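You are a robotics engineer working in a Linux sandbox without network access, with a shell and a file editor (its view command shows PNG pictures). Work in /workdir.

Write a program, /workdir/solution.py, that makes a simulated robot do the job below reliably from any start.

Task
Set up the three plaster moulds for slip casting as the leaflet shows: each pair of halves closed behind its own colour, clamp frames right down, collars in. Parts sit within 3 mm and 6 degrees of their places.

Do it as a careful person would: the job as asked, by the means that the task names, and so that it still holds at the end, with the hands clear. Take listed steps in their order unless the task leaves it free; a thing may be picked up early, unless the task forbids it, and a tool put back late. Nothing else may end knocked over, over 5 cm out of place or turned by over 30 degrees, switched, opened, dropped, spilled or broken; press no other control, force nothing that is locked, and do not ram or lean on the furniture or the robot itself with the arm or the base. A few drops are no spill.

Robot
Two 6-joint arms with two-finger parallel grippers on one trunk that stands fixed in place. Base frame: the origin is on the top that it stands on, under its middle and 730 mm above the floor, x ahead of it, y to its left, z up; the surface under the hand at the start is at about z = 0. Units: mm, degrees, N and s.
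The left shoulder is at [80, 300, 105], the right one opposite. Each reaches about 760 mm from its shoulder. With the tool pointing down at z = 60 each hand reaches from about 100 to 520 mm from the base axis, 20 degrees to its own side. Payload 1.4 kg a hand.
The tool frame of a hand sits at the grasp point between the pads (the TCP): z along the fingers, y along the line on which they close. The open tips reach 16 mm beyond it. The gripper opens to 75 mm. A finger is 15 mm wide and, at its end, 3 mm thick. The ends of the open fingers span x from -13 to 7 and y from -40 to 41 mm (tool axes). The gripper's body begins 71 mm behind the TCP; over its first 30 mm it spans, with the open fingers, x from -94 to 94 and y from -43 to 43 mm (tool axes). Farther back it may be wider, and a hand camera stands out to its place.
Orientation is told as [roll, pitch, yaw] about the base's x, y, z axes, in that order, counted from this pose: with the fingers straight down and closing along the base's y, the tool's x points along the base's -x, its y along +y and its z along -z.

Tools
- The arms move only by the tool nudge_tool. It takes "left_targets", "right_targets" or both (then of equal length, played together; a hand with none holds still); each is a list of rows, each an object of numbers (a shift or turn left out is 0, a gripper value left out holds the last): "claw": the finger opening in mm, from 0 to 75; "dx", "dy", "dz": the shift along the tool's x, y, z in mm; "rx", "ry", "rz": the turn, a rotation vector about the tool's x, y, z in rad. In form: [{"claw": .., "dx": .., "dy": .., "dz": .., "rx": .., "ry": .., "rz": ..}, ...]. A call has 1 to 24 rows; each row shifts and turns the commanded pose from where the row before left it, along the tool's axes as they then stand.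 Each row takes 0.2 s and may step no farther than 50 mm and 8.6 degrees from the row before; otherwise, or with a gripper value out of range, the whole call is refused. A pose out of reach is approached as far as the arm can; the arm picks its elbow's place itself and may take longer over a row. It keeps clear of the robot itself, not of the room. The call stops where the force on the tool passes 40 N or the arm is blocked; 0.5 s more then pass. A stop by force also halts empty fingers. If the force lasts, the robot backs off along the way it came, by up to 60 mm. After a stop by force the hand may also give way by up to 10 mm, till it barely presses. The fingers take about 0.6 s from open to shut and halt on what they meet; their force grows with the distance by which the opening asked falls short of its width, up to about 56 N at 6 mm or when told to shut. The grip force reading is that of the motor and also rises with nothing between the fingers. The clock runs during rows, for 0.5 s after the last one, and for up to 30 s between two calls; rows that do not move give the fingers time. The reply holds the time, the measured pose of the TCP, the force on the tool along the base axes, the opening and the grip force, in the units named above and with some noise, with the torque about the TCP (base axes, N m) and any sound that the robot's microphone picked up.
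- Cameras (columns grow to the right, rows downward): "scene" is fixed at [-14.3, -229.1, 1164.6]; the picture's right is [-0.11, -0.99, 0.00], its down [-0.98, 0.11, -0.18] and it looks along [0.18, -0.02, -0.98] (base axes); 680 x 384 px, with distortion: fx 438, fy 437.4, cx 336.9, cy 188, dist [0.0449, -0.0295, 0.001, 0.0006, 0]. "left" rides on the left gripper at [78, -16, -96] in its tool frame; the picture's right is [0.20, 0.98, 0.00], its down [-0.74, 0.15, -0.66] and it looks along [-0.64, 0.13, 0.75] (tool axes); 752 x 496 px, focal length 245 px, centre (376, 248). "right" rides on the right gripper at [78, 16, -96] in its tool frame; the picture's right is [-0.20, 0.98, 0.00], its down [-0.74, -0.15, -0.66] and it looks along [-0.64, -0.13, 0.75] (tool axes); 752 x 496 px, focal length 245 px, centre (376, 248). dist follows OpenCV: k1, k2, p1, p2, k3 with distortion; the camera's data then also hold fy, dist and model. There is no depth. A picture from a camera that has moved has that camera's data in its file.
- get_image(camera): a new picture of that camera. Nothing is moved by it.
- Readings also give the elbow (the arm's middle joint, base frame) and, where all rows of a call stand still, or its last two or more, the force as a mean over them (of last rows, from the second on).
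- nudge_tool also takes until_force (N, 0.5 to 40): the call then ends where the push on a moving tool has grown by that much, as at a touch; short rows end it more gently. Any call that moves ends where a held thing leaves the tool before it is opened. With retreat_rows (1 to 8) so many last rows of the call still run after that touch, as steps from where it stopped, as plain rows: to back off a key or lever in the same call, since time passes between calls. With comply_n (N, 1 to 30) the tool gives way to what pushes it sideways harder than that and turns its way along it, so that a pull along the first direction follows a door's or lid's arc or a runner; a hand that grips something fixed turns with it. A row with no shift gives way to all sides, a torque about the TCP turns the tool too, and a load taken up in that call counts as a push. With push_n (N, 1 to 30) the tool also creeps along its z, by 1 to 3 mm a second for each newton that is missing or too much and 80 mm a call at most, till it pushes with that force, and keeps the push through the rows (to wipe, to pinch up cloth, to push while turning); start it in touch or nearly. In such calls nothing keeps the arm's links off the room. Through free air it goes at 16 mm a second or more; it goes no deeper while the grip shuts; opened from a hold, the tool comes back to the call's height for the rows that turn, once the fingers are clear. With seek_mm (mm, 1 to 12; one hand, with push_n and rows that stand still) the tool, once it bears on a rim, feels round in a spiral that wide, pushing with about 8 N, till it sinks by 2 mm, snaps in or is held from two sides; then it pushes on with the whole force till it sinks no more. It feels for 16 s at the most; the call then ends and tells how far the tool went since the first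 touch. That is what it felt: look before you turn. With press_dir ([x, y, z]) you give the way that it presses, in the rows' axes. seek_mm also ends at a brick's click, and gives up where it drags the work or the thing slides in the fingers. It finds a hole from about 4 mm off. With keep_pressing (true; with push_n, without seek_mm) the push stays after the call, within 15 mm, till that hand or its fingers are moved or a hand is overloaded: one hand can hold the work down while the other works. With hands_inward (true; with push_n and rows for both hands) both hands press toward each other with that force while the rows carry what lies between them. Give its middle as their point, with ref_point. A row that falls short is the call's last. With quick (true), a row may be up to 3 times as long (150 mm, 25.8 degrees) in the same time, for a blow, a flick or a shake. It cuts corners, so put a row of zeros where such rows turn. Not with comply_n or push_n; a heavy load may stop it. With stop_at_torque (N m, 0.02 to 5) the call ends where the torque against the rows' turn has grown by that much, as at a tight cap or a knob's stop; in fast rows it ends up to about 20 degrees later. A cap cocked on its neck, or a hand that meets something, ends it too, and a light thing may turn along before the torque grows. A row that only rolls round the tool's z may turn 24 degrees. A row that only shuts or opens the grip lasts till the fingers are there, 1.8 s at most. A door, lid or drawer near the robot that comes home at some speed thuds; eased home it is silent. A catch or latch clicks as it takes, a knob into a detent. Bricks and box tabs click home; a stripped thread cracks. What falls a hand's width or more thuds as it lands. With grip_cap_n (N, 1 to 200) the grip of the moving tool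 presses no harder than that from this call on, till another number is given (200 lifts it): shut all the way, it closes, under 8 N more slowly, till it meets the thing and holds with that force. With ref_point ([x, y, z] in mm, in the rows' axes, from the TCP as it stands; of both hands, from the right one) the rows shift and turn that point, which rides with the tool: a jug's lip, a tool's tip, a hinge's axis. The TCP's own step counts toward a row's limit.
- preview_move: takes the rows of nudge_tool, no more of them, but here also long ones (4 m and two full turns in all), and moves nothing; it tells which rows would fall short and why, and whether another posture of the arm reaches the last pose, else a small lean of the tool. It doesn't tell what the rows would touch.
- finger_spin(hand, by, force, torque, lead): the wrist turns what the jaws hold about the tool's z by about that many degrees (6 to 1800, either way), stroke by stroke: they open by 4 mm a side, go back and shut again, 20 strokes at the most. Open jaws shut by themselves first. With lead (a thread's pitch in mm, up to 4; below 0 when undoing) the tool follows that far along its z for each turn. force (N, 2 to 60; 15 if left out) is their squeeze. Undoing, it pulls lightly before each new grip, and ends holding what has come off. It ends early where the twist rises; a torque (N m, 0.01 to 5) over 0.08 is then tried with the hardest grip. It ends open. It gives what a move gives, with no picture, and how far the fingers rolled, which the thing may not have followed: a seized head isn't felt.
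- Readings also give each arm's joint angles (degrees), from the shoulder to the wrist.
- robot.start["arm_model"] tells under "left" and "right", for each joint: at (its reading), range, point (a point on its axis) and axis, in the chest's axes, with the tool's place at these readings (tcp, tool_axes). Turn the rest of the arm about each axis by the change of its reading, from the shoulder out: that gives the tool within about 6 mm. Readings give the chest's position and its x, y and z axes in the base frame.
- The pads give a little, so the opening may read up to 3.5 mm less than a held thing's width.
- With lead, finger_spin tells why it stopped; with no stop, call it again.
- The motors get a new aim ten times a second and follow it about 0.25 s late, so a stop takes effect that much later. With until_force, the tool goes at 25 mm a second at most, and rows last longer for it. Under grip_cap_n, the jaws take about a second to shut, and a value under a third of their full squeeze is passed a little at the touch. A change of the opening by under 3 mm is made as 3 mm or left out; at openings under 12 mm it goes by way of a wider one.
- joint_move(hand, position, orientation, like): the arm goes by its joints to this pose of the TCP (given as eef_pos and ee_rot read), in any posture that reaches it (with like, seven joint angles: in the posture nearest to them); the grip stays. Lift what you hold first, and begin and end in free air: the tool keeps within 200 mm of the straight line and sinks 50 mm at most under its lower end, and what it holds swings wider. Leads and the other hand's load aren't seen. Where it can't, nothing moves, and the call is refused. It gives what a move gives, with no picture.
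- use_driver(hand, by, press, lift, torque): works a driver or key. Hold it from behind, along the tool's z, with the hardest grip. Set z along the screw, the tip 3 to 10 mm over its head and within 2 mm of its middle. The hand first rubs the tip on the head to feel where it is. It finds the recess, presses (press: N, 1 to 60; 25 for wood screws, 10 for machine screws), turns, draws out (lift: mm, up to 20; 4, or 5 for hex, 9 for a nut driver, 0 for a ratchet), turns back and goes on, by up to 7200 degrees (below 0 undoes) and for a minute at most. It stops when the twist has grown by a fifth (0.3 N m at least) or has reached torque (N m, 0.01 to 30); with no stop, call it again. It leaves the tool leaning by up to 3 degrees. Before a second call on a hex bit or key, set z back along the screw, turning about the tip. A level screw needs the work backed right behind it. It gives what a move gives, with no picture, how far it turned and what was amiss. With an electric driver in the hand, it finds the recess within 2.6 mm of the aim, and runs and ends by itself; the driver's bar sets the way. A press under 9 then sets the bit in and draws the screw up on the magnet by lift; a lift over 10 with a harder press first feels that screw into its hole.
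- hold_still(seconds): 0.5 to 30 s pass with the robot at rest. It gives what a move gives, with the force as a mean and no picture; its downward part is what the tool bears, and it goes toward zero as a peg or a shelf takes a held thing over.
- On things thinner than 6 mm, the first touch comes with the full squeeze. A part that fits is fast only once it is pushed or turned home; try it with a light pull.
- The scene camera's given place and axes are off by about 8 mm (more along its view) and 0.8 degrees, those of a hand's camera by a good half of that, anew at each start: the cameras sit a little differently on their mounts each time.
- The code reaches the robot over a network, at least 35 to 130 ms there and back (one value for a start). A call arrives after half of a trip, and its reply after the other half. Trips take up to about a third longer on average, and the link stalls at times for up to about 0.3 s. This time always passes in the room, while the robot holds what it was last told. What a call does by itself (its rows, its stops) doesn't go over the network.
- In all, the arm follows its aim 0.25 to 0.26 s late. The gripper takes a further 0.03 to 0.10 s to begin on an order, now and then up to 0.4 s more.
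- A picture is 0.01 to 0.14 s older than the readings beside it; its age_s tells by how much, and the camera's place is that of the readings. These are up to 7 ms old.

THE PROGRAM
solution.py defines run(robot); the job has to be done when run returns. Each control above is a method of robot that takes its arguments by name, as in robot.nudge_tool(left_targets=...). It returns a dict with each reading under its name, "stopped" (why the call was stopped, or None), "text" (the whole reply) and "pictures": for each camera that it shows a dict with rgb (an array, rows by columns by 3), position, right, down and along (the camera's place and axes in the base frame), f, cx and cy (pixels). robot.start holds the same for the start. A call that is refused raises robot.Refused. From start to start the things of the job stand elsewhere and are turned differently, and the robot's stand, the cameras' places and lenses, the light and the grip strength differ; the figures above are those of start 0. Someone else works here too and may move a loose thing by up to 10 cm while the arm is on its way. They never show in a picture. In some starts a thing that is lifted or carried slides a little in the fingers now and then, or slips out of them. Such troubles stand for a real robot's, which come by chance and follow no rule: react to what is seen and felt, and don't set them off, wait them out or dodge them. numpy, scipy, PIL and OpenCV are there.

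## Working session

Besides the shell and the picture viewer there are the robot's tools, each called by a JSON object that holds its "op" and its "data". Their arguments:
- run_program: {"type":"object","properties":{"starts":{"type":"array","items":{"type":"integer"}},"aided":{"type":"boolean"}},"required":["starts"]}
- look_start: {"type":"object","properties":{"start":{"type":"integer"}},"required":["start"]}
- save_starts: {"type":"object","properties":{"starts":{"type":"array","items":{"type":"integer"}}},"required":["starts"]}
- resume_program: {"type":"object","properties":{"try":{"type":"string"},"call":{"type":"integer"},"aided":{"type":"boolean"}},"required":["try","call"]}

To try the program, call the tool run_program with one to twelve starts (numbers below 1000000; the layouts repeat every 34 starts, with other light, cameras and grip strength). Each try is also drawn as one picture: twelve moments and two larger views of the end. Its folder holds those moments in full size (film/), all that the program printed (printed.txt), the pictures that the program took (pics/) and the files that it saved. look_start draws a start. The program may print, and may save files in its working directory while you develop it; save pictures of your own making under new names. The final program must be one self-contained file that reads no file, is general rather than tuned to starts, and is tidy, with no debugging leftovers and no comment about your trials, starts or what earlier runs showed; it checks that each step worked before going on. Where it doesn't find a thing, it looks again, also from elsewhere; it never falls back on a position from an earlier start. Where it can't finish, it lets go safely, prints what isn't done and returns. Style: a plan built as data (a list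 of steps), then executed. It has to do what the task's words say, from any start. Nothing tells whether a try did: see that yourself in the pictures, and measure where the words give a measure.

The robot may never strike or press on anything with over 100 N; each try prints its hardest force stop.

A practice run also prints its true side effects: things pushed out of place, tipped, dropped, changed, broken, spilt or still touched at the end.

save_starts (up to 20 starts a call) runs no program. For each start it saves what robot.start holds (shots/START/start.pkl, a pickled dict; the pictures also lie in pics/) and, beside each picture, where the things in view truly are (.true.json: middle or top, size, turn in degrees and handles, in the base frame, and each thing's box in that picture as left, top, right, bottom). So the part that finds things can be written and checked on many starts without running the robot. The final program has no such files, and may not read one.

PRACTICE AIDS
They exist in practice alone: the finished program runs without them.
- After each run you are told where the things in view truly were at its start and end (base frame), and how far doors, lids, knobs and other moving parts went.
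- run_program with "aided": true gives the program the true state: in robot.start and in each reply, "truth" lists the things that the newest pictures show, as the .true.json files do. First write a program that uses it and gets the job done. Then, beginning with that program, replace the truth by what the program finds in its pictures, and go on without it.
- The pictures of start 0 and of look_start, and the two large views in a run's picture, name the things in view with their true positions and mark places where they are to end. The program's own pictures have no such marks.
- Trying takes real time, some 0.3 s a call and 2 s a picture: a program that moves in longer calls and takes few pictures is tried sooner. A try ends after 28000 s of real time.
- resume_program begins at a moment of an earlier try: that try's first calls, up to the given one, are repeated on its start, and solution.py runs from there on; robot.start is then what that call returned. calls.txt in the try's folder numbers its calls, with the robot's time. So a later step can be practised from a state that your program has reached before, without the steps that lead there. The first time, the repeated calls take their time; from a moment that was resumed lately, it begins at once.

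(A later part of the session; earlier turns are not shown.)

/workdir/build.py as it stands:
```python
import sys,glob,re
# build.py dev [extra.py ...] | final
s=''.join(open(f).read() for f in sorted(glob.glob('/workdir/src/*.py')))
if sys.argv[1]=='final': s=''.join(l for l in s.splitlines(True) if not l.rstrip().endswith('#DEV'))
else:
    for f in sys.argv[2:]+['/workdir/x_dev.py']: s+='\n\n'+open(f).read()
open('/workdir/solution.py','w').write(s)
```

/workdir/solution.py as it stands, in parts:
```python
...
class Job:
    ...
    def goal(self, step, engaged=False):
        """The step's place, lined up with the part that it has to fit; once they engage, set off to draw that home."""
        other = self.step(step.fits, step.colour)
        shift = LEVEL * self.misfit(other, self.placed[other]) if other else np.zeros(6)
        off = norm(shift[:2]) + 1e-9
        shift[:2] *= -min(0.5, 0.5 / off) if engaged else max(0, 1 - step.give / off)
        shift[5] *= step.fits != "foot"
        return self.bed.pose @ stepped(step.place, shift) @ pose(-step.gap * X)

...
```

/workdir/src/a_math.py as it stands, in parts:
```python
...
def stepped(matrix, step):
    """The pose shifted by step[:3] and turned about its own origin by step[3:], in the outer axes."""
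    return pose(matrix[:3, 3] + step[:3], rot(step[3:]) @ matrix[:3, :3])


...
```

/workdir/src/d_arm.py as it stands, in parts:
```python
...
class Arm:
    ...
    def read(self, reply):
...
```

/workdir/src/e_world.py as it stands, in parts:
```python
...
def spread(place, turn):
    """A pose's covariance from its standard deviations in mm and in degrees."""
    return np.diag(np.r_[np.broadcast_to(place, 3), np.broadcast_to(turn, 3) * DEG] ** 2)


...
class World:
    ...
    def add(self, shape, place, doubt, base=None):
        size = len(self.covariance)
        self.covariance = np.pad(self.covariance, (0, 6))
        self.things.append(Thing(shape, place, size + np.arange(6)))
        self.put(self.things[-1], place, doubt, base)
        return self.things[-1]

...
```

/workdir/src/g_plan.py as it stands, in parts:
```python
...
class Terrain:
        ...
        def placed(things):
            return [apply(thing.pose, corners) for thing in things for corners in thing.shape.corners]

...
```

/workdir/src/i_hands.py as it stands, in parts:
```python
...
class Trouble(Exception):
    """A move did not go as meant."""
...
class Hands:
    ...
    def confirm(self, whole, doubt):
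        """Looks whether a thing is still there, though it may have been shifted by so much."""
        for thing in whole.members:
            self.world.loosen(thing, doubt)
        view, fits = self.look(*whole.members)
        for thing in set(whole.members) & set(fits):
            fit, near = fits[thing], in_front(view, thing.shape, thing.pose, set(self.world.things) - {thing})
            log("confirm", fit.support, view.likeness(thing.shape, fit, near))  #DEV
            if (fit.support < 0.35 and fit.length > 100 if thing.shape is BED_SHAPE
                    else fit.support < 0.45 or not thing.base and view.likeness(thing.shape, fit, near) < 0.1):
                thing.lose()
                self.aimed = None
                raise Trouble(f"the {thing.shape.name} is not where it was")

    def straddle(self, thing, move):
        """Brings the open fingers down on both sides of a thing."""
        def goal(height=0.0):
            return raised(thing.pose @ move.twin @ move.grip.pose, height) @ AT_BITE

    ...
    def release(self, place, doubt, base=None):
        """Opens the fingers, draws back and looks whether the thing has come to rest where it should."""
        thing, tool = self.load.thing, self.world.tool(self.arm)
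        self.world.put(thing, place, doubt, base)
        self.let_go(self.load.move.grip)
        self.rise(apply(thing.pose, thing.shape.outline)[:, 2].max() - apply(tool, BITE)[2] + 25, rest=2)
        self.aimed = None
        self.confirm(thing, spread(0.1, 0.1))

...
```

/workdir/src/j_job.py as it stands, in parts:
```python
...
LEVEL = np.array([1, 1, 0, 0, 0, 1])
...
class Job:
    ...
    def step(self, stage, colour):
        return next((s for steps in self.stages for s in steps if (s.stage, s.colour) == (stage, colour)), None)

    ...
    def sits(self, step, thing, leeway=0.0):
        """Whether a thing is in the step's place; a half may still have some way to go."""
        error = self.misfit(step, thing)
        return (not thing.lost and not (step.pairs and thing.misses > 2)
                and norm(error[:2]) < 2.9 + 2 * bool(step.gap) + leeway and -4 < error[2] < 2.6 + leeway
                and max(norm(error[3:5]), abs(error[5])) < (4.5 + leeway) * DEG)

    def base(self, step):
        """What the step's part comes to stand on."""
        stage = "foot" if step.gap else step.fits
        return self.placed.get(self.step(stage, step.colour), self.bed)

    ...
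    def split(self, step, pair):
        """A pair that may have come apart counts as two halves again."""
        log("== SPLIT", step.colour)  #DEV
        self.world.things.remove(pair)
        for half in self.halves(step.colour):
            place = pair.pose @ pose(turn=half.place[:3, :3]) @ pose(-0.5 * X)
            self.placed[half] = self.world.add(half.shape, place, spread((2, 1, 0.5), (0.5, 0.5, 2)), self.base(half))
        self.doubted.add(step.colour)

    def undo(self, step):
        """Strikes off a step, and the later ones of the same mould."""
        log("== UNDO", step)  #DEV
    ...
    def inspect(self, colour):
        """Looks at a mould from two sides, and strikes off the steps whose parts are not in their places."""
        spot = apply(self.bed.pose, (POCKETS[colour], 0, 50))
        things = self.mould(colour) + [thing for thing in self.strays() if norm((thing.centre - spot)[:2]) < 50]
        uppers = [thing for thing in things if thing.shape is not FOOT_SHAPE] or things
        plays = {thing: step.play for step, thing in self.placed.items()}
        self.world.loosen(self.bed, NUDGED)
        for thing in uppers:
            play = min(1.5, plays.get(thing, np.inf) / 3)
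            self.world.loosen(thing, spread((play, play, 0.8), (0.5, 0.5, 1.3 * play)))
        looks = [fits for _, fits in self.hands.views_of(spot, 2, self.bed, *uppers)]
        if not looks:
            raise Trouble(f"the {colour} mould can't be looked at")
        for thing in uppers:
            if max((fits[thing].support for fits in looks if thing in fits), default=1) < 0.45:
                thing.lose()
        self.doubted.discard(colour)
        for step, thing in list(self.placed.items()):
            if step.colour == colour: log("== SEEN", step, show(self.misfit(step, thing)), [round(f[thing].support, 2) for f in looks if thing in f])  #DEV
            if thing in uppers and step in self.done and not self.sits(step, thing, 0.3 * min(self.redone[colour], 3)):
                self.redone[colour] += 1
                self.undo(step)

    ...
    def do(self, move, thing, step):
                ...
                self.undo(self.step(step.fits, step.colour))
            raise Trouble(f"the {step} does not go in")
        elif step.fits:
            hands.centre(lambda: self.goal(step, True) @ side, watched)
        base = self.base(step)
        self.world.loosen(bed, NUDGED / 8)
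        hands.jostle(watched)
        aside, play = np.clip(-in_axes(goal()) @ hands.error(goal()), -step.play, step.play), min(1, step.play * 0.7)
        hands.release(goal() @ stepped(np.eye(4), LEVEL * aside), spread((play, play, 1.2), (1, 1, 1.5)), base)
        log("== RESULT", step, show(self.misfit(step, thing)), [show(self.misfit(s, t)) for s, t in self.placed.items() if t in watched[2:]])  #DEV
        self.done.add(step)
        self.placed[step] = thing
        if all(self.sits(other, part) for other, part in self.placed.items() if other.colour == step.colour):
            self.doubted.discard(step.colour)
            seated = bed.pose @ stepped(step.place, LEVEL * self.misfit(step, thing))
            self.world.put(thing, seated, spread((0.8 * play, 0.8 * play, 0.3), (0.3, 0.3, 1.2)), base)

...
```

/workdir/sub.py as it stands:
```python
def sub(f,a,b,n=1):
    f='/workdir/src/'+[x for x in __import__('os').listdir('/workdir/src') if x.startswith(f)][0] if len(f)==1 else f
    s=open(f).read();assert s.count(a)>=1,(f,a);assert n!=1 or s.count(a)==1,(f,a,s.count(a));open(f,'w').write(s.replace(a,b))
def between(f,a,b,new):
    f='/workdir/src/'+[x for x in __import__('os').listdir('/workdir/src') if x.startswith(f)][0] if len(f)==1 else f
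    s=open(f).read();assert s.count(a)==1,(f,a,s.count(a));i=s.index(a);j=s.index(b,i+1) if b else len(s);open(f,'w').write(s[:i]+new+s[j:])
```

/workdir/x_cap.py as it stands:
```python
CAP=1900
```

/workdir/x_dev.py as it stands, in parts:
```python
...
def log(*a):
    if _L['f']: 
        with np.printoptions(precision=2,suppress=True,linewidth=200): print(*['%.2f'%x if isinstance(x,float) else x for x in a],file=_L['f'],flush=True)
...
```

```bash
cd /workdir; cp -r src old/v9 2>/dev/null; python - <<'E'
exec(open('/workdir/sub.py').read())
sub('i','''        """Looks whether a thing is still there, though it may have been shifted by so much."""''',
 '''        """Looks whether a thing is still there, though it may have been shifted by so much; tells if it shows plainly."""''')
sub('i','''                raise Trouble(f"the {thing.shape.name} is not where it was")

''','''                raise Trouble(f"the {thing.shape.name} is not where it was")
        return all(fits[thing].support > 0.6 for thing in whole.members if thing in fits)

''')
sub('i','''        self.confirm(thing, spread(0.1, 0.1))''','''        return self.confirm(thing, spread(0.1, 0.1))''')
sub('j','''default=1) < 0.45:''','''default=1) < 0.53:''')
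sub('j','''        self.doubted.add(step.colour)
        if not step.depth:''','''        self.doubted.add(step.colour)
        if not self.in_order(step.colour, 1.5):
            raise Trouble(f"a part of the {step.colour} mould has left its place")
        if not step.depth:''')
sub('j','''        hands.release(goal() @ stepped(np.eye(4), LEVEL * aside), spread((play, play, 1.2), (1, 1, 1.5)), base)''',
'''        plain = hands.release(goal() @ stepped(np.eye(4), LEVEL * aside), spread((play, play, 1.2), (1, 1, 1.5)), base)''')
sub('j','''        if all(self.sits(other, part) for other, part in self.placed.items() if other.colour == step.colour):''',
'''        if plain and self.in_order(step.colour):''')
sub('j','''    def base(self, step):''','''    def in_order(self, colour, leeway=0.0):
        return all(self.sits(step, thing, leeway) for step, thing in self.placed.items() if step.colour == colour)

    def base(self, step):''')
E
python build.py final; python lint.py; python build.py dev x_cap.py; grep -h "^confirm" runs/022_start*/log.txt | wc -l; python - <<'E'
import glob
v=[]
for f in sorted(glob.glob('/workdir/runs/02[12]_start*/log.txt')):
    L=open(f).read().split('\n')
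    for i,l in enumerate(L):
        if l.startswith('== RESULT') and L[i-1].startswith('confirm'):
            v.append((float(L[i-1].split()[1]),f.split('/')[3],l[:70]))
v.sort()
for r in v[:14]: print(r)
print(len(v))
E
```

```text
unused local drum turns
unused local square outward
unused local pair_shape turn
unused local gripper_solids opening
unused local gripper_solids side
unused local visible_edges turn
unused local track pixels
unused local track across
unused local preview count
unused local drive stride
unused local drive first
unused local robot_solids ball
unused local lambda light
unused local lambda light
unused local lambda light
unused local palette tints
unused local inward board
unused local inward spot
unused local identify near
unused local identify reach
unused local identify anchor
unused local ways_to_lie colour
unused local grips width
unused local grips heights
unused local grips middle
unused local grips offsets
unused local overhang shape
unused local __init__ without
unused local lay_out_stops now
unused local aloft inward
unused local aloft out
unused local leaflet_steps base
unused local mould colour
unused local misfit step
unused local misfit seen
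unused local candidates shapes
unused local run trouble
unused top: ['half_shape', 'pair_shape', 'run']
unused methods: []
long lines: [417, 1012, 1288, 1347, 1355, 1416, 1701, 1806, 1809, 1834, 2130, 2349]
1335
(0.49, '022_start220', '== RESULT left half of the green mould [-0.9 0.0 -0.0 0.0 0.0 0.4] []')
(0.6, '022_start219', '== RESULT closed pair of the red mould [-0.1 0.4 -0.0 0.0 0.0 -0.1] []')
(0.67, '022_start235', '== RESULT closed pair of the blue mould [-0.9 -3.7 5.9 0.4 0.3 -0.7] [')
(0.71, '021_start178', '== RESULT closed pair of the red mould [-0.2 0.4 0.7 0.1 0.3 -1.1] []')
(0.72, '021_start176', "== RESULT collar of the green mould [1.3 -0.9 0.5 0.1 0.3 -0.0] ['[-0.")
(0.72, '022_start227', '== RESULT closed pair of the green mould [-0.0 1.0 0.0 1.0 0.0 -0.1] [')
(0.73, '021_start176', '== RESULT left half of the green mould [-1.4 0.4 0.0 0.2 1.2 -0.4] []')
(0.74, '021_start170', '== RESULT closed pair of the green mould [0.3 0.4 0.3 0.4 0.1 0.5] []')
(0.74, '021_start180', '== RESULT closed pair of the blue mould [-0.4 1.3 0.6 1.0 -0.2 0.1] []')
(0.74, '021_start196', '== RESULT closed pair of the blue mould [-0.0 -1.6 1.5 -0.3 0.2 -0.1] ')
(0.74, '022_start235', '== RESULT closed pair of the blue mould [-0.1 -0.7 -0.1 -0.7 -0.1 -0.1')
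(0.75, '021_start178', '== RESULT left half of the blue mould [-1.0 -0.0 1.2 0.3 -0.4 0.2] []')
(0.76, '021_start177', '== RESULT closed pair of the green mould [1.1 0.3 1.0 0.9 -0.7 1.0] []')
(0.76, '021_start178', '== RESULT closed pair of the green mould [-0.5 0.6 0.3 1.1 -0.2 -0.2] ')
432
```

```bash
cd /workdir; python - <<'E'
exec(open('/workdir/sub.py').read())
sub('j','''        if not self.in_order(step.colour, 1.5):
            raise Trouble(f"a part of the {step.colour} mould has left its place")''','''        other = self.step(step.fits, step.colour)
        if other and not self.sits(other, self.placed[other], 1.5):
            raise Trouble(f"the {other} has left its place")''')
sub('j','''        if plain and self.in_order(step.colour):''','''        if plain and all(self.sits(s, part) for s, part in self.placed.items() if s.colour == step.colour):''')
sub('j','''    def in_order(self, colour, leeway=0.0):
        return all(self.sits(step, thing, leeway) for step, thing in self.placed.items() if step.colour == colour)

''','')
E
python build.py final; awk 'length>120 {print FILENAME": "FNR": "length": "$0}' solution.py; sed -n 608,680p runs/022_start220/log.txt | cut -c1-150 | tail -32
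```

```text
solution.py: 417: 122:             self.responses = np.pad((maps - 0.6 * maps.mean(0)).round().astype(np.int8), ((0, 0), (PAD, PAD), (PAD, PAD)))
solution.py: 1012: 121:             self.free &= ~self.painted(gripper_solids(other.opening), inv(self.camera) @ other.linkage.tool(other.q), 12)
solution.py: 1288: 123:             if thing.absent or thing is self.leaflet or norm(thing.centre - view.camera[:3, 3]) > 380 + thing.shape.radius:
solution.py: 1347: 122:                 things = self.world.things + [Thing(g.shape, g.pose, None) for g in found if g.score > SURE or not fallen]
solution.py: 1355: 121:                 best = [guess for guess in identify(views, spot, planes, ways_to_lie(shapes, colour, fallen), things)[:1]
solution.py: 1416: 121:         return heap * np.minimum(heights, 30 + 2.5 * CELL * cv2.distanceTransform(heap.astype(np.uint8), cv2.DIST_L2, 5))
solution.py: 1701: 126:                 lowest = [[(hand_points(grip.width) @ tool[2, :3]).min() + tool[2, 3] for grip, tool in zip(self.grips, side)]
solution.py: 1806: 125:         postures = np.vstack([np.linspace(a, b, 2 + int(np.abs(b - a).max() / (3 * DEG))) for a, b in zip(knots, knots[1:])])
solution.py: 1809: 122:             ends, aside = (np.minimum(*(np.linalg.norm(tools[:, :axes, 3] - tools[i, :axes, 3], axis=1) for i in (0, -1)))
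solution.py: 1834: 123:         family = np.array([lookout(arm.linkage, swing, out, *level, roll) for swing, out, level, roll in itertools.product(
solution.py: 2130: 122:         """Looks whether a thing is still there, though it may have been shifted by so much; tells if it shows plainly."""
solution.py: 2349: 121:         return sorted((t for t in self.loose() if (np.abs(apply(back, t.centre) - BED_SHAPE.centre)[:2] < bounds).all()),
look 147 bed:93 green:86 board:98 colla:84 colla:79
steer [1.7 -2.0 0.0 0.5 -0.6 0.1] [ 0.    0.    0.   -0.43  0.43 -0.08] 
  drive l 4 t526.6 F [0 4 1] w55.4 behind [-0.3 -0.5  0.  -0.9  0.6  0.3] h [-1 -1 -1 -1  1  1] 
load 0.78 [0.0 0.0 -0.0 -0.0 0.0 -0.0]
look 148 bed:91 green:87 board:95 colla:86 colla:79
steer [1.6 -1.5 0.0 0.8 -0.7 0.1] [-1.34 -0.07 -0.17 -0.2  -1.   -1.4 ] 
  drive l 5 t528.5 F [-1  5 -1] w55.4 behind [-1.3 -0.5 -1.  -0.7 -1.5 -0.9] h [-1 -1 -1 -1 -1 -1] 
load 0.76 [-0.0 0.0 0.0 -0.0 0.0 -0.0]
look 149 bed:92 green:87 board:95 colla:87 colla:82
steer [1.3 -1.3 0.0 0.9 -0.6 -0.3] [-1.31 -0.03 -0.22 -0.17 -1.02 -1.01] 
  drive l 4 t530.1 F [-1  5 -1] w55.4 behind [-0.4 -0.3 -1.  -0.4 -1.3 -0.6] h [-1 -1 -1 -1 -1 -1] 
load 0.76 [-0.0 -0.0 0.0 0.0 -0.0 -0.0]
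look 150 bed:65 green:85 board:96 colla:87 colla:82
aligned [1.1 0.8 0.0 0.7 -0.1 0.3]
dip 6.90
  drive l 5 t531.9 F [-4  5  1] w55.4 behind [ 0.1  0.8 -0.2 -0.8  0.  -0.2] h [-1  1 -1 -1 -1 -1] 
load 0.76 [-0.1 0.0 0.0 -0.0 -0.1 0.0]
look 151 bed:83 green:85 board:95 colla:86 colla:81
landing 4 [1.0 -0.4 -0.1 0.1 0.0 0.3]
  drive l 2 t533.1 F [-1  6  1] w55.4 behind [ 0.1 -0.   0.  -0.   0.1 -0. ] h [0 0 0 0 0 0] 
  drive l 4 t535.0 F [0 0 0] w71.5 behind [ 0.1 -0.  -0.  -0.   0.5 -0.1] h [0 0 0 0 0 0] left hand out of reach, approached as far as the arm can: ro
== TROUBLE the left arm was stopped: out of reach
  drive l 7 t536.9 F [ 0  1 -1] w71.5 behind [ 3.8 -3.8  2.8  0.3 -0.1  3.6] h [ 1 -1 -1  1  0  1] 
travel left [array([238., 196., 122.]), array([233., 216., 163.]), array([233., 216., 163.])]
  drive l 13 t540.8 F [ 0 -1 -1] w74.9 behind [ 0.4 -0.7 -0.5 -1.   0.2  1.2] h [ 1 -1 -1 -1  1  1] 
look 152 bed:81 green:96 green:91 board:83 blue:84
travel left [array([232., 215., 164.]), array([240., 238., 168.]), array([240., 238., 168.])]
  drive l 23 t546.5 F [0 0 2] w74.9 behind [-0.1 -0.8  1.  -0.8 -0.5  0.8] h [-1 -1  1 -1 -1  1] 
look 153 bed:92 green:90 green:90 board:90 blue:88 blue:88 colla:79
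== SEEN foot of the green mould [-0.3 0.1 -0.2 0.6 -0.0 -0.5] []
== SEEN left half of the green mould [-6.4 -0.9 -0.1 -0.1 0.1 -6.5] [0.97, 0.91]
== UNDO left half of the green mould
```

```bash
cd /workdir; grep -n "==" runs/022_start229/log.txt | cut -c1-160; grep -n "==" runs/022_start235/log.txt | cut -c1-160 | sed -n 18,45p
```

```text
25:== SCENE missing []
26:== risk right [ 176. -227.   34.] [-0.2 -0.  -1. ] 0
27:== risk right [248. -39.  47.] [ 0.5  0.  -0.9] 0
28:== risk left [148. -41.  45.] [ 0. -0. -1.] 0
29:== risk left [148. -39.  46.] [ 0.  -0.2 -1. ] 0
30:== DO foot of the blue mould left True 0.30 [259. 403.  19.] 10 56
85:== RESULT foot of the blue mould [-0.8 0.5 -0.7 0.0 0.2 0.0] []
86:== DO foot of the green mould left True 1.30 [260. 220.  20.] 10 56
137:== RESULT foot of the green mould [-0.3 -0.1 -0.6 -0.2 0.1 0.3] []
141:== risk right [ 171. -225.   34.] [ 0.3 -0.4 -0.9] 6
142:== DO foot of the red mould right True 5.00 [ 175. -229.   20.] 30 56
195:== RESULT foot of the red mould [0.0 1.0 -0.8 0.0 0.2 -0.2] []
198:== risk right [ 227. -421.   56.] [ 0.2 -0.1 -1. ] 0
199:== risk right [138. -41.  62.] [-0.3 -0.  -0.9] 0
200:== risk right [136. -41.  63.] [-0.2 -0.  -1. ] 0
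201:== DO left half of the green mould right True 0.30 [ 355. -258.   38.] 10 56
266:== RESULT left half of the green mould [-2.1 -0.2 0.5 0.1 0.0 0.3] []
267:== DO left half of the blue mould left True 1.20 [347. 349.  45.] 10 56
297:== SLID [-0.8 0.1 4.0 -0.1 -2.1 0.1]
338:== RESULT left half of the blue mould [-0.7 -0.4 0.1 -0.0 0.4 1.0] []
339:== DO left half of the red mould right True 2.50 [242.  65.  32.] 10 56
369:== SLID [-0.7 -0.0 0.6 0.0 -3.3 -0.2]
398:== RESULT left half of the red mould [-2.3 0.8 0.6 -0.0 0.3 -0.2] []
401:== risk right [ 229. -423.   56.] [ 0.1  0.1 -1. ] 0
402:== risk right [167. -41.  63.] [ 0. -0. -1.] 0
403:== DO right half of the blue mould right True 0.90 [ 230. -421.   42.] 10 56
468:== RESULT right half of the blue mould [0.5 -2.4 0.2 -1.1 0.3 0.6] ['[-0.6 -0.4 0.0 0.2 0.3 1.0]']
469:== DO right half of the green mould left True 3.40 [347. 291.  39.] 20 56
489:== TROUBLE the left arm was stopped: stopped in row 7 (left hand): the held thing left the tool; the commanded pose is now the measured one
491:== PUT AWAY [354. 308.   9.]
504:== TROUBLE what the fingers hold does not look like the green half
506:== PUT AWAY [370. 294.   9.]
533:== TROUBLE the green half is not where it was
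535:== LOST green half [364. 322.  41.]
546:== SCENE missing []
547:== DO right half of the green mould left False 8.00 [369. 298.  23.] 40 56
575:== SLID [0.3 -0.5 1.5 0.2 -4.3 0.3]
596:== DO right half of the green mould right True 0.60 [ 291. -166.   38.] 10 56
654:== RESULT right half of the green mould [-0.4 0.2 0.6 0.1 -0.1 0.3] ['[-2.6 -0.0 -0.3 0.1 0.3 0.5]']
655:== DO right half of the red mould right False 5.50 [ 323. -457.   24.] 20 56
696:== DO right half of the red mould right True 0.80 [ 341. -334.   32.] 0 56
756:== RESULT right half of the red mould [0.7 1.3 0.9 0.1 -0.5 -0.4] ['[-2.1 0.8 0.6 -0.0 0.0 0.0]']
759:== risk right [147. -42.  84.] [-0.   0.2 -1. ] 0
760:== DO closed pair of the blue mould right True 0.60 [253. -40.  73.] 10 50
804:== RESULT closed pair of the blue mould [0.0 -1.2 0.1 -0.6 0.1 -0.0] []
807:== risk right [148. -40.  84.] [ 0. -0. -1.] 0
808:== DO closed pair of the green mould right True 1.20 [357. -36.  68.] 20 50
867:== RESULT closed pair of the green mould [-0.4 0.5 0.8 0.2 -0.2 -0.2] []
870:== risk right [149. -44.  84.] [-0.   0.2 -1. ] 0
871:== DO closed pair of the red mould right True 0.30 [148. -41.  61.] 10 50
920:== RESULT closed pair of the red mould [-0.6 -0.3 0.1 -0.4 0.1 -0.2] []
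923:== risk right [149. -44.  82.] [-0.   0.2 -1. ] 0
924:== DO frame of the blue mould right True 1.00 [ 460. -238.   17.] 10 58
933:== TROUBLE the frame is not where it was
935:== LOST frame [ 460. -238.   17.]
951:== SCENE missing []
952:== DO frame of the blue mould right True 1.00 [ 466. -335.   18.] 10 58
1037:== RESULT frame of the blue mould [-0.0 0.1 1.0 -0.6 -0.3 -0.6] ['[0.8 -0.7 -0.1 -0.3 0.2 -0.4]']
1038:== DO frame of the green mould right True 1.20 [ 398. -193.   17.] 20 58
1136:== RESULT frame of the green mould [0.6 1.3 -0.2 0.8 2.1 0.9] ['[-0.1 0.5 0.0 -0.2 0.4 0.2]']
1137:== DO frame of the red mould right True 0.30 [ 246. -331.   17.] 10 58
1210:== RESULT frame of the red mould [-0.3 0.2 1.0 -0.6 -0.2 -0.4] ['[0.4 -0.7 0.1 -0.2 -0.0 -0.2]']
1213:== risk left [149. -40. 103.] [ 0.  -0.2 -1. ] 0
1214:== DO collar of the blue mould left True 1.20 [439. 385.  22.] 20 42
1300:== RESULT collar of the blue mould [-0.1 -0.2 0.4 0.4 -0.1 -0.0] ['[1.5 -1.2 0.3 -0.2 0.2 -0.3]', '[0.1 -0.7 0.1 -0.2 -0.7 -0.8]']
1301:== DO collar of the green mould left True 1.50 [456. 160.  22.] 20 42
1371:== RESULT collar of the green mould [0.9 -0.6 1.0 0.1 -0.1 0.0] ['[0.0 0.2 -0.0 0.1 0.4 0.2]', '[0.8 0.5 0.6 0.5 0.5 0.2]']
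1372:== DO collar of the red mould left True 0.40 [448. 274.  22.] 10 42
1440:== RESULT collar of the red mould [0.0 -1.0 -0.0 0.4 -0.1 -0.0] ['[0.6 0.1 0.6 -0.1 0.0 0.4]', '[-0.1 0.3 0.8 0.6 -0.1 0.2]']
1449:== SEEN foot of the red mould [0.0 0.7 -0.7 0.0 0.6 -0.2] []
1450:== SEEN closed pair of the red mould [0.7 -0.4 0.5 0.1 -0.2 0.4] [0.67, 0.74]
1451:== SEEN frame of the red mould [0.1 -0.3 0.3 0.4 -0.7 0.1] [0.77, 0.92]
1452:== SEEN collar of the red mould [0.1 -1.3 0.4 0.1 -0.2 -0.0] [0.94, 0.94]
1459:== SEEN foot of the blue mould [-0.6 0.1 -1.0 0.2 0.4 -0.0] [0.8]
1460:== SEEN closed pair of the blue mould [0.7 -1.3 0.4 -0.3 0.6 -0.7] [0.77, 0.75]
1461:== SEEN frame of the blue mould [0.1 -0.7 0.7 -0.1 0.3 -0.6] [0.88, 0.93]
1462:== SEEN collar of the blue mould [0.0 -0.4 0.6 -0.2 0.2 -0.0] [0.89, 0.86]
1469:== SEEN foot of the green mould [-0.3 0.1 -0.5 0.5 -0.3 -0.0] [0.68]
1470:== SEEN closed pair of the green mould [0.7 -0.1 -0.8 -0.1 0.3 0.0] [0.79, 0.74]
1471:== SEEN frame of the green mould [1.3 0.2 0.1 -0.0 0.5 0.2] [0.76, 0.85]
1472:== SEEN collar of the green mould [2.1 -0.9 -0.1 -0.1 -0.2 -0.0] [0.95, 0.87]
1475:== END cpu 208.58
209:== risk left [ 62. 164.  41.] [-0.3  0.1 -1. ] inf
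211:== risk left [ 61. 164.  41.] [ 0.3 -0.2 -0.9] inf
213:== risk left [ 68. 160.  41.] [-0.4  0.2 -0.9] inf
215:== risk left [ 64. 163.  40.] [-0.4  0.2 -0.9] inf
217:== risk left [ 56. 167.  41.] [ 0.3 -0.2 -0.9] inf
219:== risk left [ 65. 164.  62.] [ 0.  -0.1 -1. ] inf
221:== risk right [ 72. 158.  39.] [-0.5  0.3 -0.8] inf
223:== risk right [ 67. 161.  41.] [-0.3  0.1 -1. ] inf
225:== risk right [ 65. 162.  42.] [-0.1  0.  -1. ] inf
227:== risk right [ 70. 161.  61.] [-0.4  0.2 -0.9] inf
229:== risk right [ 62. 164.  41.] [-0.3  0.1 -1. ] inf
231:== risk right [ 68. 160.  41.] [-0.4  0.2 -0.9] inf
233:== risk right [ 69. 159.  40.] [-0.5  0.3 -0.8] inf
235:== risk right [ 61. 164.  41.] [-0.1  0.  -1. ] inf
237:== risk right [ 64. 163.  40.] [-0.4  0.2 -0.9] inf
239:== risk left [ 71. 175.  60.] [ 0.2  0.2 -1. ] inf
241:== risk right [ 72. 159.  59.] [-0.7  0.3 -0.7] inf
243:== risk right [ 72. 158.  39.] [-0.5  0.3 -0.8] inf
245:== risk right [ 69. 159.  40.] [-0.5  0.3 -0.8] inf
247:== risk right [ 70. 161.  61.] [-0.4  0.2 -0.9] inf
249:== risk right [ 65. 162.  39.] [-0.5  0.3 -0.8] inf
251:== risk right [ 72. 159.  59.] [-0.7  0.3 -0.7] inf
253:== risk left [ 56. 149.  62.] [ 0.  -0.1 -1. ] 6
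255:== risk right [ 65. 162.  39.] [-0.5  0.3 -0.8] inf
257:== risk right [ 68. 160.  41.] [-0.4  0.2 -0.9] inf
259:== risk left [ 70. 161.  61.] [-0.4  0.2 -0.9] inf
261:== risk left [ 72. 158.  39.] [-0.5  0.3 -0.8] inf
263:== risk left [ 69. 159.  40.] [-0.5  0.3 -0.8] inf
```

```bash
cd /workdir; sed -n 469,547p runs/022_start229/log.txt | cut -c1-190; grep -n "==" runs/022_start235/log.txt | grep -v risk | cut -c1-160
```

```text
== DO right half of the green mould left True 3.40 [347. 291.  39.] 20 56
travel right [array([265., -33., 149.]), array([ 251., -491.,  205.]), array([ 251., -491.,  205.])]
  drive r 18 t404.9 F [ 1 -2  2] w74.5 behind [ 0.4 -0.9 -0.   1.4  0.   0. ] h [-1 -1  1  1 -1 -1] 
travel left [array([251., 486., 201.]), array([348., 297., 130.]), array([348., 297., 130.])]
  drive l 25 t411.5 F [0 1 1] w70.5 behind [-0.2  0.7  1.1  0.6  0.1  0.7] h [-1  1  1  1  1  1] 
look 111 green:90 board:96 bed:93 colla:91
confirm 0.90 1.83
steer [-0.8 2.3 -38.4 0.4 0.1 -0.3] [ 0.2   0.27  8.4  -8.45 -0.41  0.53] 
  drive l 7 t413.9 F [0 0 1] w70.5 behind [ 0.2  0.8  0.8 -0.2 -1.1  0.1] h [ 1  1  1 -1 -1  1] 
look 112 green:84 board:97 bed:94 colla:93 colla:93
confirm 0.84 1.66
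aligned [-1.6 2.4 0.9 0.3 0.2 0.6]
steer [-1.5 2.4 -44.7 0.3 0.2 0.6] [  0.24   1.77   8.39 -10.07  -0.35  -0.36] 
  drive l 7 t416.4 F [ 1 -1  0] w70.5 behind [ 0.5  1.   0.8 -0.4 -0.6 -0.4] h [ 1  1  1 -1 -1 -1] 
look 113 green:87 board:93 bed:93 colla:94 colla:84
confirm 0.87 1.47
aligned [-0.4 0.6 -0.7 -0.2 0.0 0.4]
  drive l 5 t419.1 F [1 0 3] w55.6 behind [ 0.4  1.   0.8 -0.3 -0.5 -0. ] h [ 1  1  1 -1 -1 -1] 
closed 55.60 [-0.8 -0.0 -0.5 0.1 0.1 0.4]
  drive l 7 t421.4 F [ 1  0 -2] w49.7 behind [ 0.5 -0.8 -0.6  0.9 -0.5  0.1] h [0 0 0 0 0 0] stopped in row 7 (left hand): the held thing left the tool; the commanded pose is now the measure
== TROUBLE the left arm was stopped: stopped in row 7 (left hand): the held thing left the tool; the commanded pose is now the measured one
  drive l 7 t423.5 F [-1  0 -2] w49.7 behind [-0.1 -1.5 -0.7  0.1 -0.1 -0. ] h [ 0 -1 -1  1  0  0] 
== PUT AWAY [354. 308.   9.]
travel left [array([363., 312.,  66.])]
  drive l 16 t429.1 F [1 0 7] w49.7 behind [-0.5  0.5  1.4 -2.9 -0.6 -0.4] h [-1 -1  1 -1 -1 -1] 
load 0.17 [-0.3 -0.1 0.6 0.0 -0.6 -0.0]
look 114 board:96 colla:86
steer [7.9 -2.2 -24.2 -0.0 -1.0 -0.5] [-0.43  1.96  3.78 -6.8   0.08  0.06] 
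  drive l 7 t431.5 F [ 0  1 12] w49.4 behind [-0.4  1.7  2.6  3.4 -0.5 -0.3] h [-1  1  1 -1 -1 -1] 
load 0.36 [0.4 -0.0 0.7 -0.0 -0.3 0.0]
look 115 board:91 colla:85 colla:85 colla:85
steer [-32.1 -1.1 -16.1 -0.2 6.8 -0.4] [0.   2.2  0.   5.76 0.29 0.5 ] 
  drive l 7 t433.9 F [-2  2 10] w49.4 behind [-0.3  1.5  1.1  4.6  0.9  0.6] h [-1  1 -1  1  1  1] 
load 0.36 [-0.6 -0.0 -0.9 -0.0 0.3 0.0]
look 116 board:88 colla:85 colla:87 colla:86
== TROUBLE what the fingers hold does not look like the green half
  drive l 9 t436.6 F [ 0  1 -2] w49.4 behind [-0.3 -1.8 -1.6  2.9  0.4  0.3] h [-1 -1 -1  1  1  1] 
== PUT AWAY [370. 294.   9.]
travel left [array([366., 306.,  67.])]
  drive l 17 t442.4 F [-3  0  0] w49.4 behind [-0.3  1.  -0.9  0.4 -1.2 -0.8] h [-1  1 -1  1 -1 -1] 
load 0.02 [0.1 0.0 -0.0 0.0 0.1 -0.0]
look 117 board:99 colla:94 colla:85
steer [1.5 2.7 -13.3 1.2 -0.2 0.5] [ 0.    2.47  0.   -0.9  -0.76 -1.75] 
  drive l 6 t444.6 F [-5  1  8] w49.4 behind [-0.2  2.8 -0.1 -2.1 -1.4 -1.6] h [-1  1 -1 -1 -1 -1] 
load 0.03 [0.1 -0.0 -0.0 0.0 0.1 -0.0]
look 118 board:99 colla:93 colla:84
steer [1.0 2.6 -13.3 1.0 -0.7 0.0] [-0.21  0.22  2.82 -3.55 -1.02 -0.32] 
  drive l 6 t446.8 F [1 3 9] w49.7 behind [-0.4  1.9  1.8 -2.4  0.1 -0.6] h [-1  1  1 -1 -1 -1] 
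load 0.05 [-0.1 -0.0 -0.1 -0.0 0.1 -0.0]
look 119 board:99 colla:93 colla:85
aligned [2.2 -4.1 -8.6 -0.8 -0.0 0.0]
steer [0.0 0.0 -18.1 -0.8 -0.0 0.0] [ 0.52  0.86  3.16 -4.28  0.77  0.59] 
  drive l 8 t449.4 F [-1  3  8] w49.7 behind [-0.2  2.   1.4 -1.8  2.5  0.5] h [ 1  1  1 -1  1  1] 
load 0.04 [0.1 0.0 -0.0 -0.0 0.0 0.0]
look 120 board:98 colla:92 colla:82
steer [1.3 -10.6 -9.8 -2.1 0.3 -0.6] [ 0.    1.81  0.   -1.12  2.87  0.84] 
  drive l 7 t451.9 F [-1  3  8] w49.7 behind [-0.2  2.6  1.3 -1.4  3.6  0.9] h [ 1  1  1 -1  1  1] 
load 0.04 [-0.0 -0.0 0.0 0.0 -0.1 -0.0]
look 121 board:99 colla:94 colla:83
  drive l 2 t453.4 F [1 0 2] w49.7 behind [-0.1 -0.  -0.  -0.1  0.4  0.1] h [0 0 0 0 0 0] 
  drive l 4 t455.1 F [2 0 1] w70.5 behind [-0.1  0.  -0.1 -0.   0.4  0.1] h [0 0 0 0 0 0] 
  drive l 8 t457.4 F [0 1 0] w70.5 behind [-0.  -1.1 -0.3  0.2  0.4  0.1] h [ 0 -1 -1  1  0  0] 
look 122 green:18 board:98 colla:95 colla:82
confirm 0.19 -0.81
== TROUBLE the green half is not where it was
  drive l 8 t460.0 F [2 0 2] w70.5 behind [-0.2 -0.1  0.1  0.1  0.4  0.2] h [ 0 -1  1 -1  0  0] 
== LOST green half [364. 322.  41.]
travel left [array([362., 320., 153.]), array([369., 336., 163.]), array([369., 336., 163.])]
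  drive l 26 t467.6 F [-2 -1 -2] w74.5 behind [ 0.7  0.2 -0.7 -0.7  1.   0.8] h [ 1  1 -1 -1  1  1] 
look 123 board:93 bed:94 colla:86 colla:79 colla:70
travel left [array([369., 335., 159.]), array([369., 264., 163.]), array([369., 264., 163.])]
  drive l 21 t473.1 F [1 0 0] w74.5 behind [ 0.2 -0.7 -0.7 -0.3  0.6 -0.3] h [ 1 -1 -1 -1  1 -1] 
look 124 board:98 colla:86 colla:92 colla:84
look 123 board:93 bed:94 green:84 colla:86 colla:79 colla:70
look 124 board:98 green:93 colla:86 colla:91 colla:84
look 123 board:93 bed:94 green:84 colla:86 colla:79 colla:71
look 124 board:98 green:94 colla:86 colla:91 colla:84
== SCENE missing []
== DO right half of the green mould left False 8.00 [369. 298.  23.] 40 56
25:== SCENE missing []
29:== DO foot of the red mould left True 0.00 [232. 450.  20.] 0 56
80:== RESULT foot of the red mould [-0.2 -0.8 -0.8 -0.6 -0.0 -0.2] []
81:== DO foot of the blue mould left True 0.00 [265. 305.  20.] 0 56
129:== RESULT foot of the blue mould [1.0 0.5 -1.0 -0.3 0.2 -0.4] []
130:== DO foot of the green mould right True 0.10 [ 280. -302.   17.] 0 56
191:== RESULT foot of the green mould [0.9 -0.7 -0.7 -0.3 -0.0 0.0] []
288:== DO left half of the blue mould left True 0.30 [350. 456.  44.] 0 56
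353:== RESULT left half of the blue mould [-0.7 -0.2 0.4 -0.3 -0.1 -0.1] []
354:== LOST red half [ 64. 163.  39.]
365:== SCENE missing []
435:== DO left half of the green mould left True 0.30 [351. 398.  39.] 10 56
500:== RESULT left half of the green mould [-0.9 0.6 0.4 0.2 0.1 -0.8] []
501:== DO left half of the red mould right False 4.20 [ 366. -180.   33.] 0 56
547:== DO left half of the red mould left True 0.00 [ 145. -113.   23.] 0 56
606:== RESULT left half of the red mould [-0.5 -0.2 -0.2 -0.2 0.7 -0.1] []
607:== DO right half of the green mould right True 1.30 [ 385. -280.   39.] 10 56
683:== RESULT right half of the green mould [-1.2 0.6 -0.3 -0.0 -0.1 -1.1] ['[-3.5 0.7 0.2 0.1 -0.1 -0.8]']
688:== DO right half of the blue mould right True 3.30 [ 364. -116.   44.] 10 56
767:== RESULT right half of the blue mould [1.2 -0.2 -0.8 -0.2 -0.7 0.1] ['[-1.3 -0.8 -0.2 -0.2 0.1 -0.2]']
805:== DO right half of the red mould left False 10.80 [ 60. 157.  23.] 0 25
846:== DO right half of the red mould left True 0.30 [228. 307.  32.] 10 56
917:== RESULT right half of the red mould [3.4 1.4 0.0 -0.2 -0.0 -0.3] ['[0.7 0.4 0.4 0.2 0.1 0.2]']
918:== DO closed pair of the red mould left True 0.20 [262. 196.  61.] 0 50
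956:== RESULT closed pair of the red mould [-0.5 -1.1 0.9 0.1 0.1 0.2] []
957:== DO closed pair of the blue mould left True 0.50 [259.  93.  73.] 10 50
988:== RESULT closed pair of the blue mould [-0.9 -3.7 5.9 0.4 0.3 -0.7] []
997:== SEEN foot of the blue mould [0.4 0.7 -1.0 -0.3 0.2 -0.1] [0.41]
998:== SEEN closed pair of the blue mould [-0.8 0.1 6.8 -0.1 0.1 -0.7] [0.71, 0.62]
999:== UNDO closed pair of the blue mould
1000:== SPLIT blue
1009:== SEEN foot of the blue mould [0.4 0.7 -1.1 -0.3 0.2 -0.1] []
1010:== SEEN left half of the blue mould [-2.4 -1.1 1.7 0.2 0.1 -0.7] [0.79, 0.95]
1011:== SEEN right half of the blue mould [0.7 -2.0 2.2 -0.6 -0.4 0.0] [0.66, 0.92]
1012:== DO closed pair of the blue mould left True 0.50 [258.  95.  75.] 10 50
1067:== RESULT closed pair of the blue mould [-0.1 -0.7 -0.1 -0.7 -0.1 -0.1] []
1068:== DO closed pair of the green mould right True 0.90 [258. -12.  68.] 10 50
1121:== RESULT closed pair of the green mould [1.2 -0.7 -0.2 -0.2 -0.0 0.1] []
1126:== DO frame of the green mould right True 0.70 [ 464. -129.   17.] 10 58
1225:== RESULT frame of the green mould [0.5 -0.3 -0.2 0.1 -0.9 -0.2] ['[1.1 -0.5 -0.4 -0.1 -0.3 0.4]']
1226:== DO frame of the blue mould right True 1.50 [ 466. -224.   17.] 20 58
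1304:== RESULT frame of the blue mould [-0.1 -0.0 0.9 -1.0 0.5 1.1] ['[0.6 0.1 0.1 -0.3 -0.2 0.8]']
1305:== DO frame of the red mould left True 2.80 [ 266. -223.   17.] 30 58
1361:== SLID [3.5 0.0 3.2 0.1 8.5 -0.2]
1384:== RESULT frame of the red mould [0.3 -1.3 -0.1 -2.2 -0.2 0.1] ['[-0.2 -1.3 0.6 0.1 0.3 1.0]']
1385:== DO collar of the red mould left True 0.30 [448. 274.  22.] 10 42
1453:== RESULT collar of the red mould [-0.2 0.0 0.9 0.0 0.1 0.0] ['[-0.2 -0.4 0.7 -0.0 0.3 0.5]', '[0.6 0.5 0.2 -0.7 0.6 0.5]']
1454:== DO collar of the blue mould left True 0.50 [460. 375.  22.] 10 42
1531:== RESULT collar of the blue mould [0.0 0.1 1.1 0.1 0.1 0.0] ['[-0.2 -1.6 0.1 -0.5 -0.1 1.0]', '[-0.1 -0.4 0.2 -0.6 0.7 1.2]']
1532:== DO collar of the green mould left True 0.80 [434. 464.  22.] 10 42
1597:== RESULT collar of the green mould [0.5 -0.1 0.4 0.2 -0.1 0.0] ['[0.7 -1.0 -0.3 -0.1 0.0 -0.1]', '[0.4 -0.6 0.2 -0.6 0.5 -0.4]']
1604:== SEEN foot of the red mould [0.0 -0.3 -1.2 -0.3 0.2 -0.1] []
1605:== SEEN closed pair of the red mould [-0.0 -0.1 0.9 -0.0 -0.0 0.2] [0.7, 0.77]
1606:== SEEN frame of the red mould [0.5 0.8 -0.4 -0.5 0.0 0.3] [0.84, 0.79]
1607:== SEEN collar of the red mould [-0.3 0.4 1.0 0.2 -0.1 -0.0] [0.91, 0.95]
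1616:== SEEN foot of the blue mould [0.4 0.7 -1.1 -0.4 0.1 -0.1] []
1617:== SEEN closed pair of the blue mould [-0.6 -1.1 0.2 -0.2 0.3 0.8] [0.81, 0.66]
1618:== SEEN frame of the blue mould [-0.4 -0.3 0.3 -0.5 0.9 0.9] [0.88, 0.87]
1619:== SEEN collar of the blue mould [-0.3 0.2 0.6 0.4 0.2 -0.0] [0.95, 0.95]
1628:== SEEN foot of the green mould [1.8 -0.8 -1.1 -0.0 0.4 0.2] []
1629:== SEEN closed pair of the green mould [0.9 -0.6 -0.3 0.1 -0.2 0.0] [0.79, 0.75]
1630:== SEEN frame of the green mould [0.5 -0.3 -0.0 -0.5 0.2 -0.4] [0.66, 0.86]
1631:== SEEN collar of the green mould [0.5 0.1 0.4 0.3 -0.0 0.0] [0.9, 0.91]
1634:== END cpu 224.48
```

```bash
cd /workdir; cat src/d_arm.py | sed -n 95,260p; grep -n "out of reach, appr" runs/02[012]_start*/log.txt | cut -c1-220
```

```text
    """Drives one arm by postures, and makes up for the friction that leaves each joint short of its aim."""

    def __init__(self, robot, hand):
        self.robot, self.hand = robot, hand
        self.linkage = Linkage(robot.start["arm_model"][hand], np.array(robot.start["chest position"]))
        self.q = self.linkage.joints(robot.start[f"{hand}_joint angles"])
        self.lash, self.heading, self.play = np.zeros(6), np.zeros(6), np.full(6, 0.1 * DEG)
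        self.read(robot.start)
        self.aim, self.shunned, self.risks = self.q.copy(), [], []
        self.friction = np.array([0.27, 0.97, 0.84, 0.56, 0.62, 0.52]) * DEG
        self.doubt = np.diag(np.repeat([0.6, 0.08], 6) * DEG) ** 2
        picture = Picture(robot.start["pictures"][hand])
        self.mount = find_mount(picture, hand, self.opening, inv(self.linkage.tool(self.q)) @ picture.camera)
        self.gains = find_gains(picture)

    def read(self, reply):
        self.clock = reply["clock"]
        self.opening, self.force, place, rpy, angles = (reply[f"{self.hand}_{name}"] for name in (
            "grip_width", "contact_force", "eef_pos", "ee_rot", "joint angles"))
        tool = pose(place, Rotation.from_euler("xyz", rpy, degrees=True).as_matrix() @ TOOL_DOWN)
        q = self.linkage.joints(angles)
        weights = np.array([1, 1, 1, 1 / DEG, 1 / DEG, 1 / DEG]) ** 2
        slopes = self.linkage.jacobian(q)
        q += np.linalg.solve(slopes.T * weights @ slopes + np.eye(6) / DEG ** 2,
                             slopes.T * weights @ offset(self.linkage.tool(q), tool))
        self.reach(q)

    def reach(self, q):
        """Notes a new posture, and on which side of its play it leaves each joint."""
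        self.lash, self.q = np.clip(self.lash + (q - self.q) / self.play, -1, 1), q

    @property
    def link(self):
        """The posture of the links, which trail their motors by the play."""
        return self.q - self.play * self.lash

    def burden(self, q):
        """By how much each joint's friction is scaled in a posture: the shoulder's grows with the reach."""
        reach = norm((self.linkage.chain(q)[0][-1] - self.linkage.base)[:2])
        return np.array([1, max(0.35, reach / 330), 1, 1, 1, 1])

    def rows(self, path, stride):
        """The rows that lead the links through the postures; the slack is taken up before the first leg.

        Without any postures, the rows ease off, so that the arm presses on nothing.
        """
        aims, q = [self.aim], self.link
        if not path:
            aims, self.heading = list(np.linspace(self.aim, self.within(self.q), 3)), np.zeros(6)
        for goal in path:
            turning = (goal - q) * self.heading < 0
            moves = np.abs(goal - q) > np.where(turning, LEAST_REVERSAL, 0.03 * DEG)
            self.heading = np.where(moves, np.sign(goal - q), self.heading)
            lead = self.friction * self.burden(goal) + self.play - SHYNESS * turning
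            lead = np.where(moves, lead * self.heading, aims[-1] - q)
            goal = np.where(moves, goal, q)
            if len(aims) == 1 and 0.4 * DEG < np.abs(q + lead - aims[-1]).max() < 4 * DEG:
                aims.append(self.within(q + 0.15 * (aims[-1] - q) + 0.85 * lead))
            start, end = aims[-1], self.within(goal + lead)
            count = 1
            while True:
                leg = np.linspace(start, end, count + 1)
                tools = self.linkage.tool(leg)
                steps = np.array([offset(a, b) for a, b in zip(tools, tools[1:])])
                excess = max(np.linalg.norm(steps[:, :3], axis=1).max() / stride,
                             np.linalg.norm(steps[:, 3:], axis=1).max() / (8.3 * DEG))
                if excess <= 1:
                    break
                count = max(count + 1, math.ceil(count * excess))
            aims.extend(leg[1:])
            q = goal
        self.aim = aims[-1].copy()
        return as_rows(self.linkage.tool(np.array(aims)))

    def preview(self, path, claw=None):
        """What the robot says of a path of postures, without moving."""
        knots, count = [self.aim, *path], 24 // len(path)
        legs = [np.linspace(a, b, count, endpoint=False) for a, b in zip(knots, knots[1:])]
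        rows = as_rows(self.linkage.tool(np.vstack([*legs, path[-1]])))
        if claw is not None:
            rows[0]["claw"] = float(claw)
        text = self.robot.preview_move(**{f"{self.hand}_targets": rows})["text"]
        if "short" in text: log("preview", text[:300])  #DEV
        return text

    def within(self, q):
        return np.clip(q, self.linkage.limits[0] + 1.5 * DEG, self.linkage.limits[1] - 1.5 * DEG)

    def learn(self, before, settled, free):
        """After a move in free air, mends the idea of the aim and of the friction by how far each joint trails."""
        travel, linkage, burden = np.abs(self.q - before), self.linkage, self.burden(self.q)
        carry = np.eye(12)
        carry[:6, :6] = np.linalg.solve(linkage.jacobian(self.q), lever(
            linkage.tool(self.q)[:3, 3] - linkage.tool(before)[:3, 3]) @ linkage.jacobian(before))
        self.doubt = carry @ self.doubt @ carry.T + np.diag(np.repeat([1, 0.02], 6)) * DEG ** 2 * (
            0.001 + 0.015 * travel.sum())
        for joint, heading in enumerate(self.heading if free else ()):
            behind, band = self.aim[joint] - self.q[joint], self.friction[joint] * burden[joint]
            if travel[joint] < 0.25 * DEG or self.lash[joint] * heading <= 0:
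                heading = np.sign(behind)
                if abs(behind) < band:
                    continue
            slope, surprise = np.kron([1, heading * burden[joint]], np.eye(6)[joint]), behind - heading * band
            noise = (0.1 * DEG + min(0.1 * DEG if settled else 0.3 * DEG, 0.02 * travel[joint])) ** 2
            self.doubt[joint, joint] += max(0, surprise ** 2 / 4 - noise - slope @ self.doubt @ slope)
            gain = self.doubt @ slope / (slope @ self.doubt @ slope + noise)
            self.aim -= gain[:6] * surprise
            self.friction += gain[6:] * surprise
            self.doubt -= np.outer(gain, slope @ self.doubt)


def drive(paths, stride=45, claw=None, rest=0, free=True, **options):
    """Plays paths of postures, one for each arm given, at once; tells why the move was stopped, if it was."""
    before = {arm: arm.q for arm in paths}
    rows = {arm: arm.rows(path, stride) for arm, path in paths.items()}
    count = max(1, max(map(len, rows.values())) + rest)
    for own in rows.values():
        own.extend({} for _ in range(count - len(own)))
        if claw is not None:
            own[0]["claw"] = float(claw)
    robot = next(iter(paths)).robot
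    for first in range(0, count, 24):
        targets = {f"{arm.hand}_targets": own[first:first + 24] for arm, own in rows.items()}
        try:
            reply = robot.nudge_tool(**targets, **options)
        except robot.Refused as refusal:
            reply = {**robot.hold_still(seconds=0.5), "stopped": f"refused ({refusal})"}
        stopped = reply["stopped"] or ("out of reach" if "out of reach" in reply["text"] else None)
        if stopped:
            break
    for arm, path in paths.items():
        for passed in path[:-1]:
            arm.reach(passed)
        arm.read(reply)
        arm.behind = arm.aim - arm.q  #DEV
        if stopped:
            arm.aim, arm.heading = arm.q.copy(), np.zeros(6)
            arm.doubt[:6, :6] += np.eye(6) * (0.7 * DEG) ** 2
        arm.learn(before[arm], rest > 2, free and rest > 1 and not stopped and norm(arm.force) < 8)
    log_drive(paths, count, reply)  #DEV
    return stopped
runs/020_start154/log.txt:1046:  drive l 12 t830.5 F [-6  4 -6] w73.3 behind [ -0.3 -21.1   9.2  -8.8   0.7   0.4] h [0 0 0 0 0 0] left hand out of reach, approached as far as the arm can: row 1 (row 1: joint 4 at its en
runs/020_start154/log.txt:1050:  drive l 17 t832.4 F [0 0 0] w73.3 behind [ 10.7 -44.6  65.2 -25.7 -16.9 -47.7] h [0 0 0 0 0 0] left hand out of reach, approached as far as the arm can: row 3 (row 3: the arm can't take t
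runs/020_start163/log.txt:508:  drive l 20 t426.6 F [0 0 0] w70.7 behind [0.3 3.3 0.6 1.2 0.4 0.5] h [0 0 0 0 0 0] left hand out of reach, approached as far as the arm can: row 17 (row 17: the arm would meet the robot's 
runs/020_start163/log.txt:523:  drive l 8 t433.5 F [0 0 0] w70.7 behind [-1.2 24.   2.2 -2.5 -1.4 -1.2] h [0 0 0 0 0 0] left hand out of reach, approached as far as the arm can: row 3 (row 3: the arm would meet the robot
runs/020_start163/log.txt:528:  drive l 15 t441.1 F [1 0 1] w70.7 behind [ 0.2 27.4 -2.   1.6  0.   0.2] h [0 0 0 0 0 0] left hand out of reach, approached as far as the arm can: row 8 (row 8: the arm would meet the robo
runs/021_start176/log.txt:339:  drive l 4 t217.6 F [-1  0  2] w70.7 behind [-0.   0.5  0.7  1.4  1.   1. ] h [0 0 0 0 0 0] left hand out of reach, approached as far as the arm can: row 1 (row 1: the arm would meet the ro
runs/021_start176/log.txt:361:  drive l 5 t240.3 F [-1 -2  2] w70.9 behind [ 0.1  2.2  0.8  1.4  0.7 -0.8] h [0 0 0 0 0 0] left hand out of reach, approached as far as the arm can: row 2 (row 2: the arm would meet the ro
runs/021_start176/log.txt:382:  drive l 5 t266.1 F [ 1 -1  2] w70.9 behind [-0.1  1.6  0.6  1.4 -0.7  1. ] h [0 0 0 0 0 0] left hand out of reach, approached as far as the arm can: row 2 (row 2: the arm would meet the ro
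runs/021_start176/log.txt:404:  drive l 5 t291.3 F [ 0 -2  4] w70.7 behind [ 0.1  1.7  0.9  1.   0.9 -1.3] h [0 0 0 0 0 0] left hand out of reach, approached as far as the arm can: row 2 (row 2: the arm would meet the ro
runs/022_start220/log.txt:669:  drive l 4 t535.0 F [0 0 0] w71.5 behind [ 0.1 -0.  -0.  -0.   0.5 -0.1] h [0 0 0 0 0 0] left hand out of reach, approached as far as the arm can: row 1 (row 1: the arm can't take that pose
runs/022_start223/log.txt:1207:  drive l 46 t989.6 F [0 0 1] w55.7 behind [ 33.6  12.6  -4.   -7.6  11.4 -98. ] h [0 0 0 0 0 0] left hand out of reach, approached as far as the arm can: row 23 (row 23: the arm would meet
```

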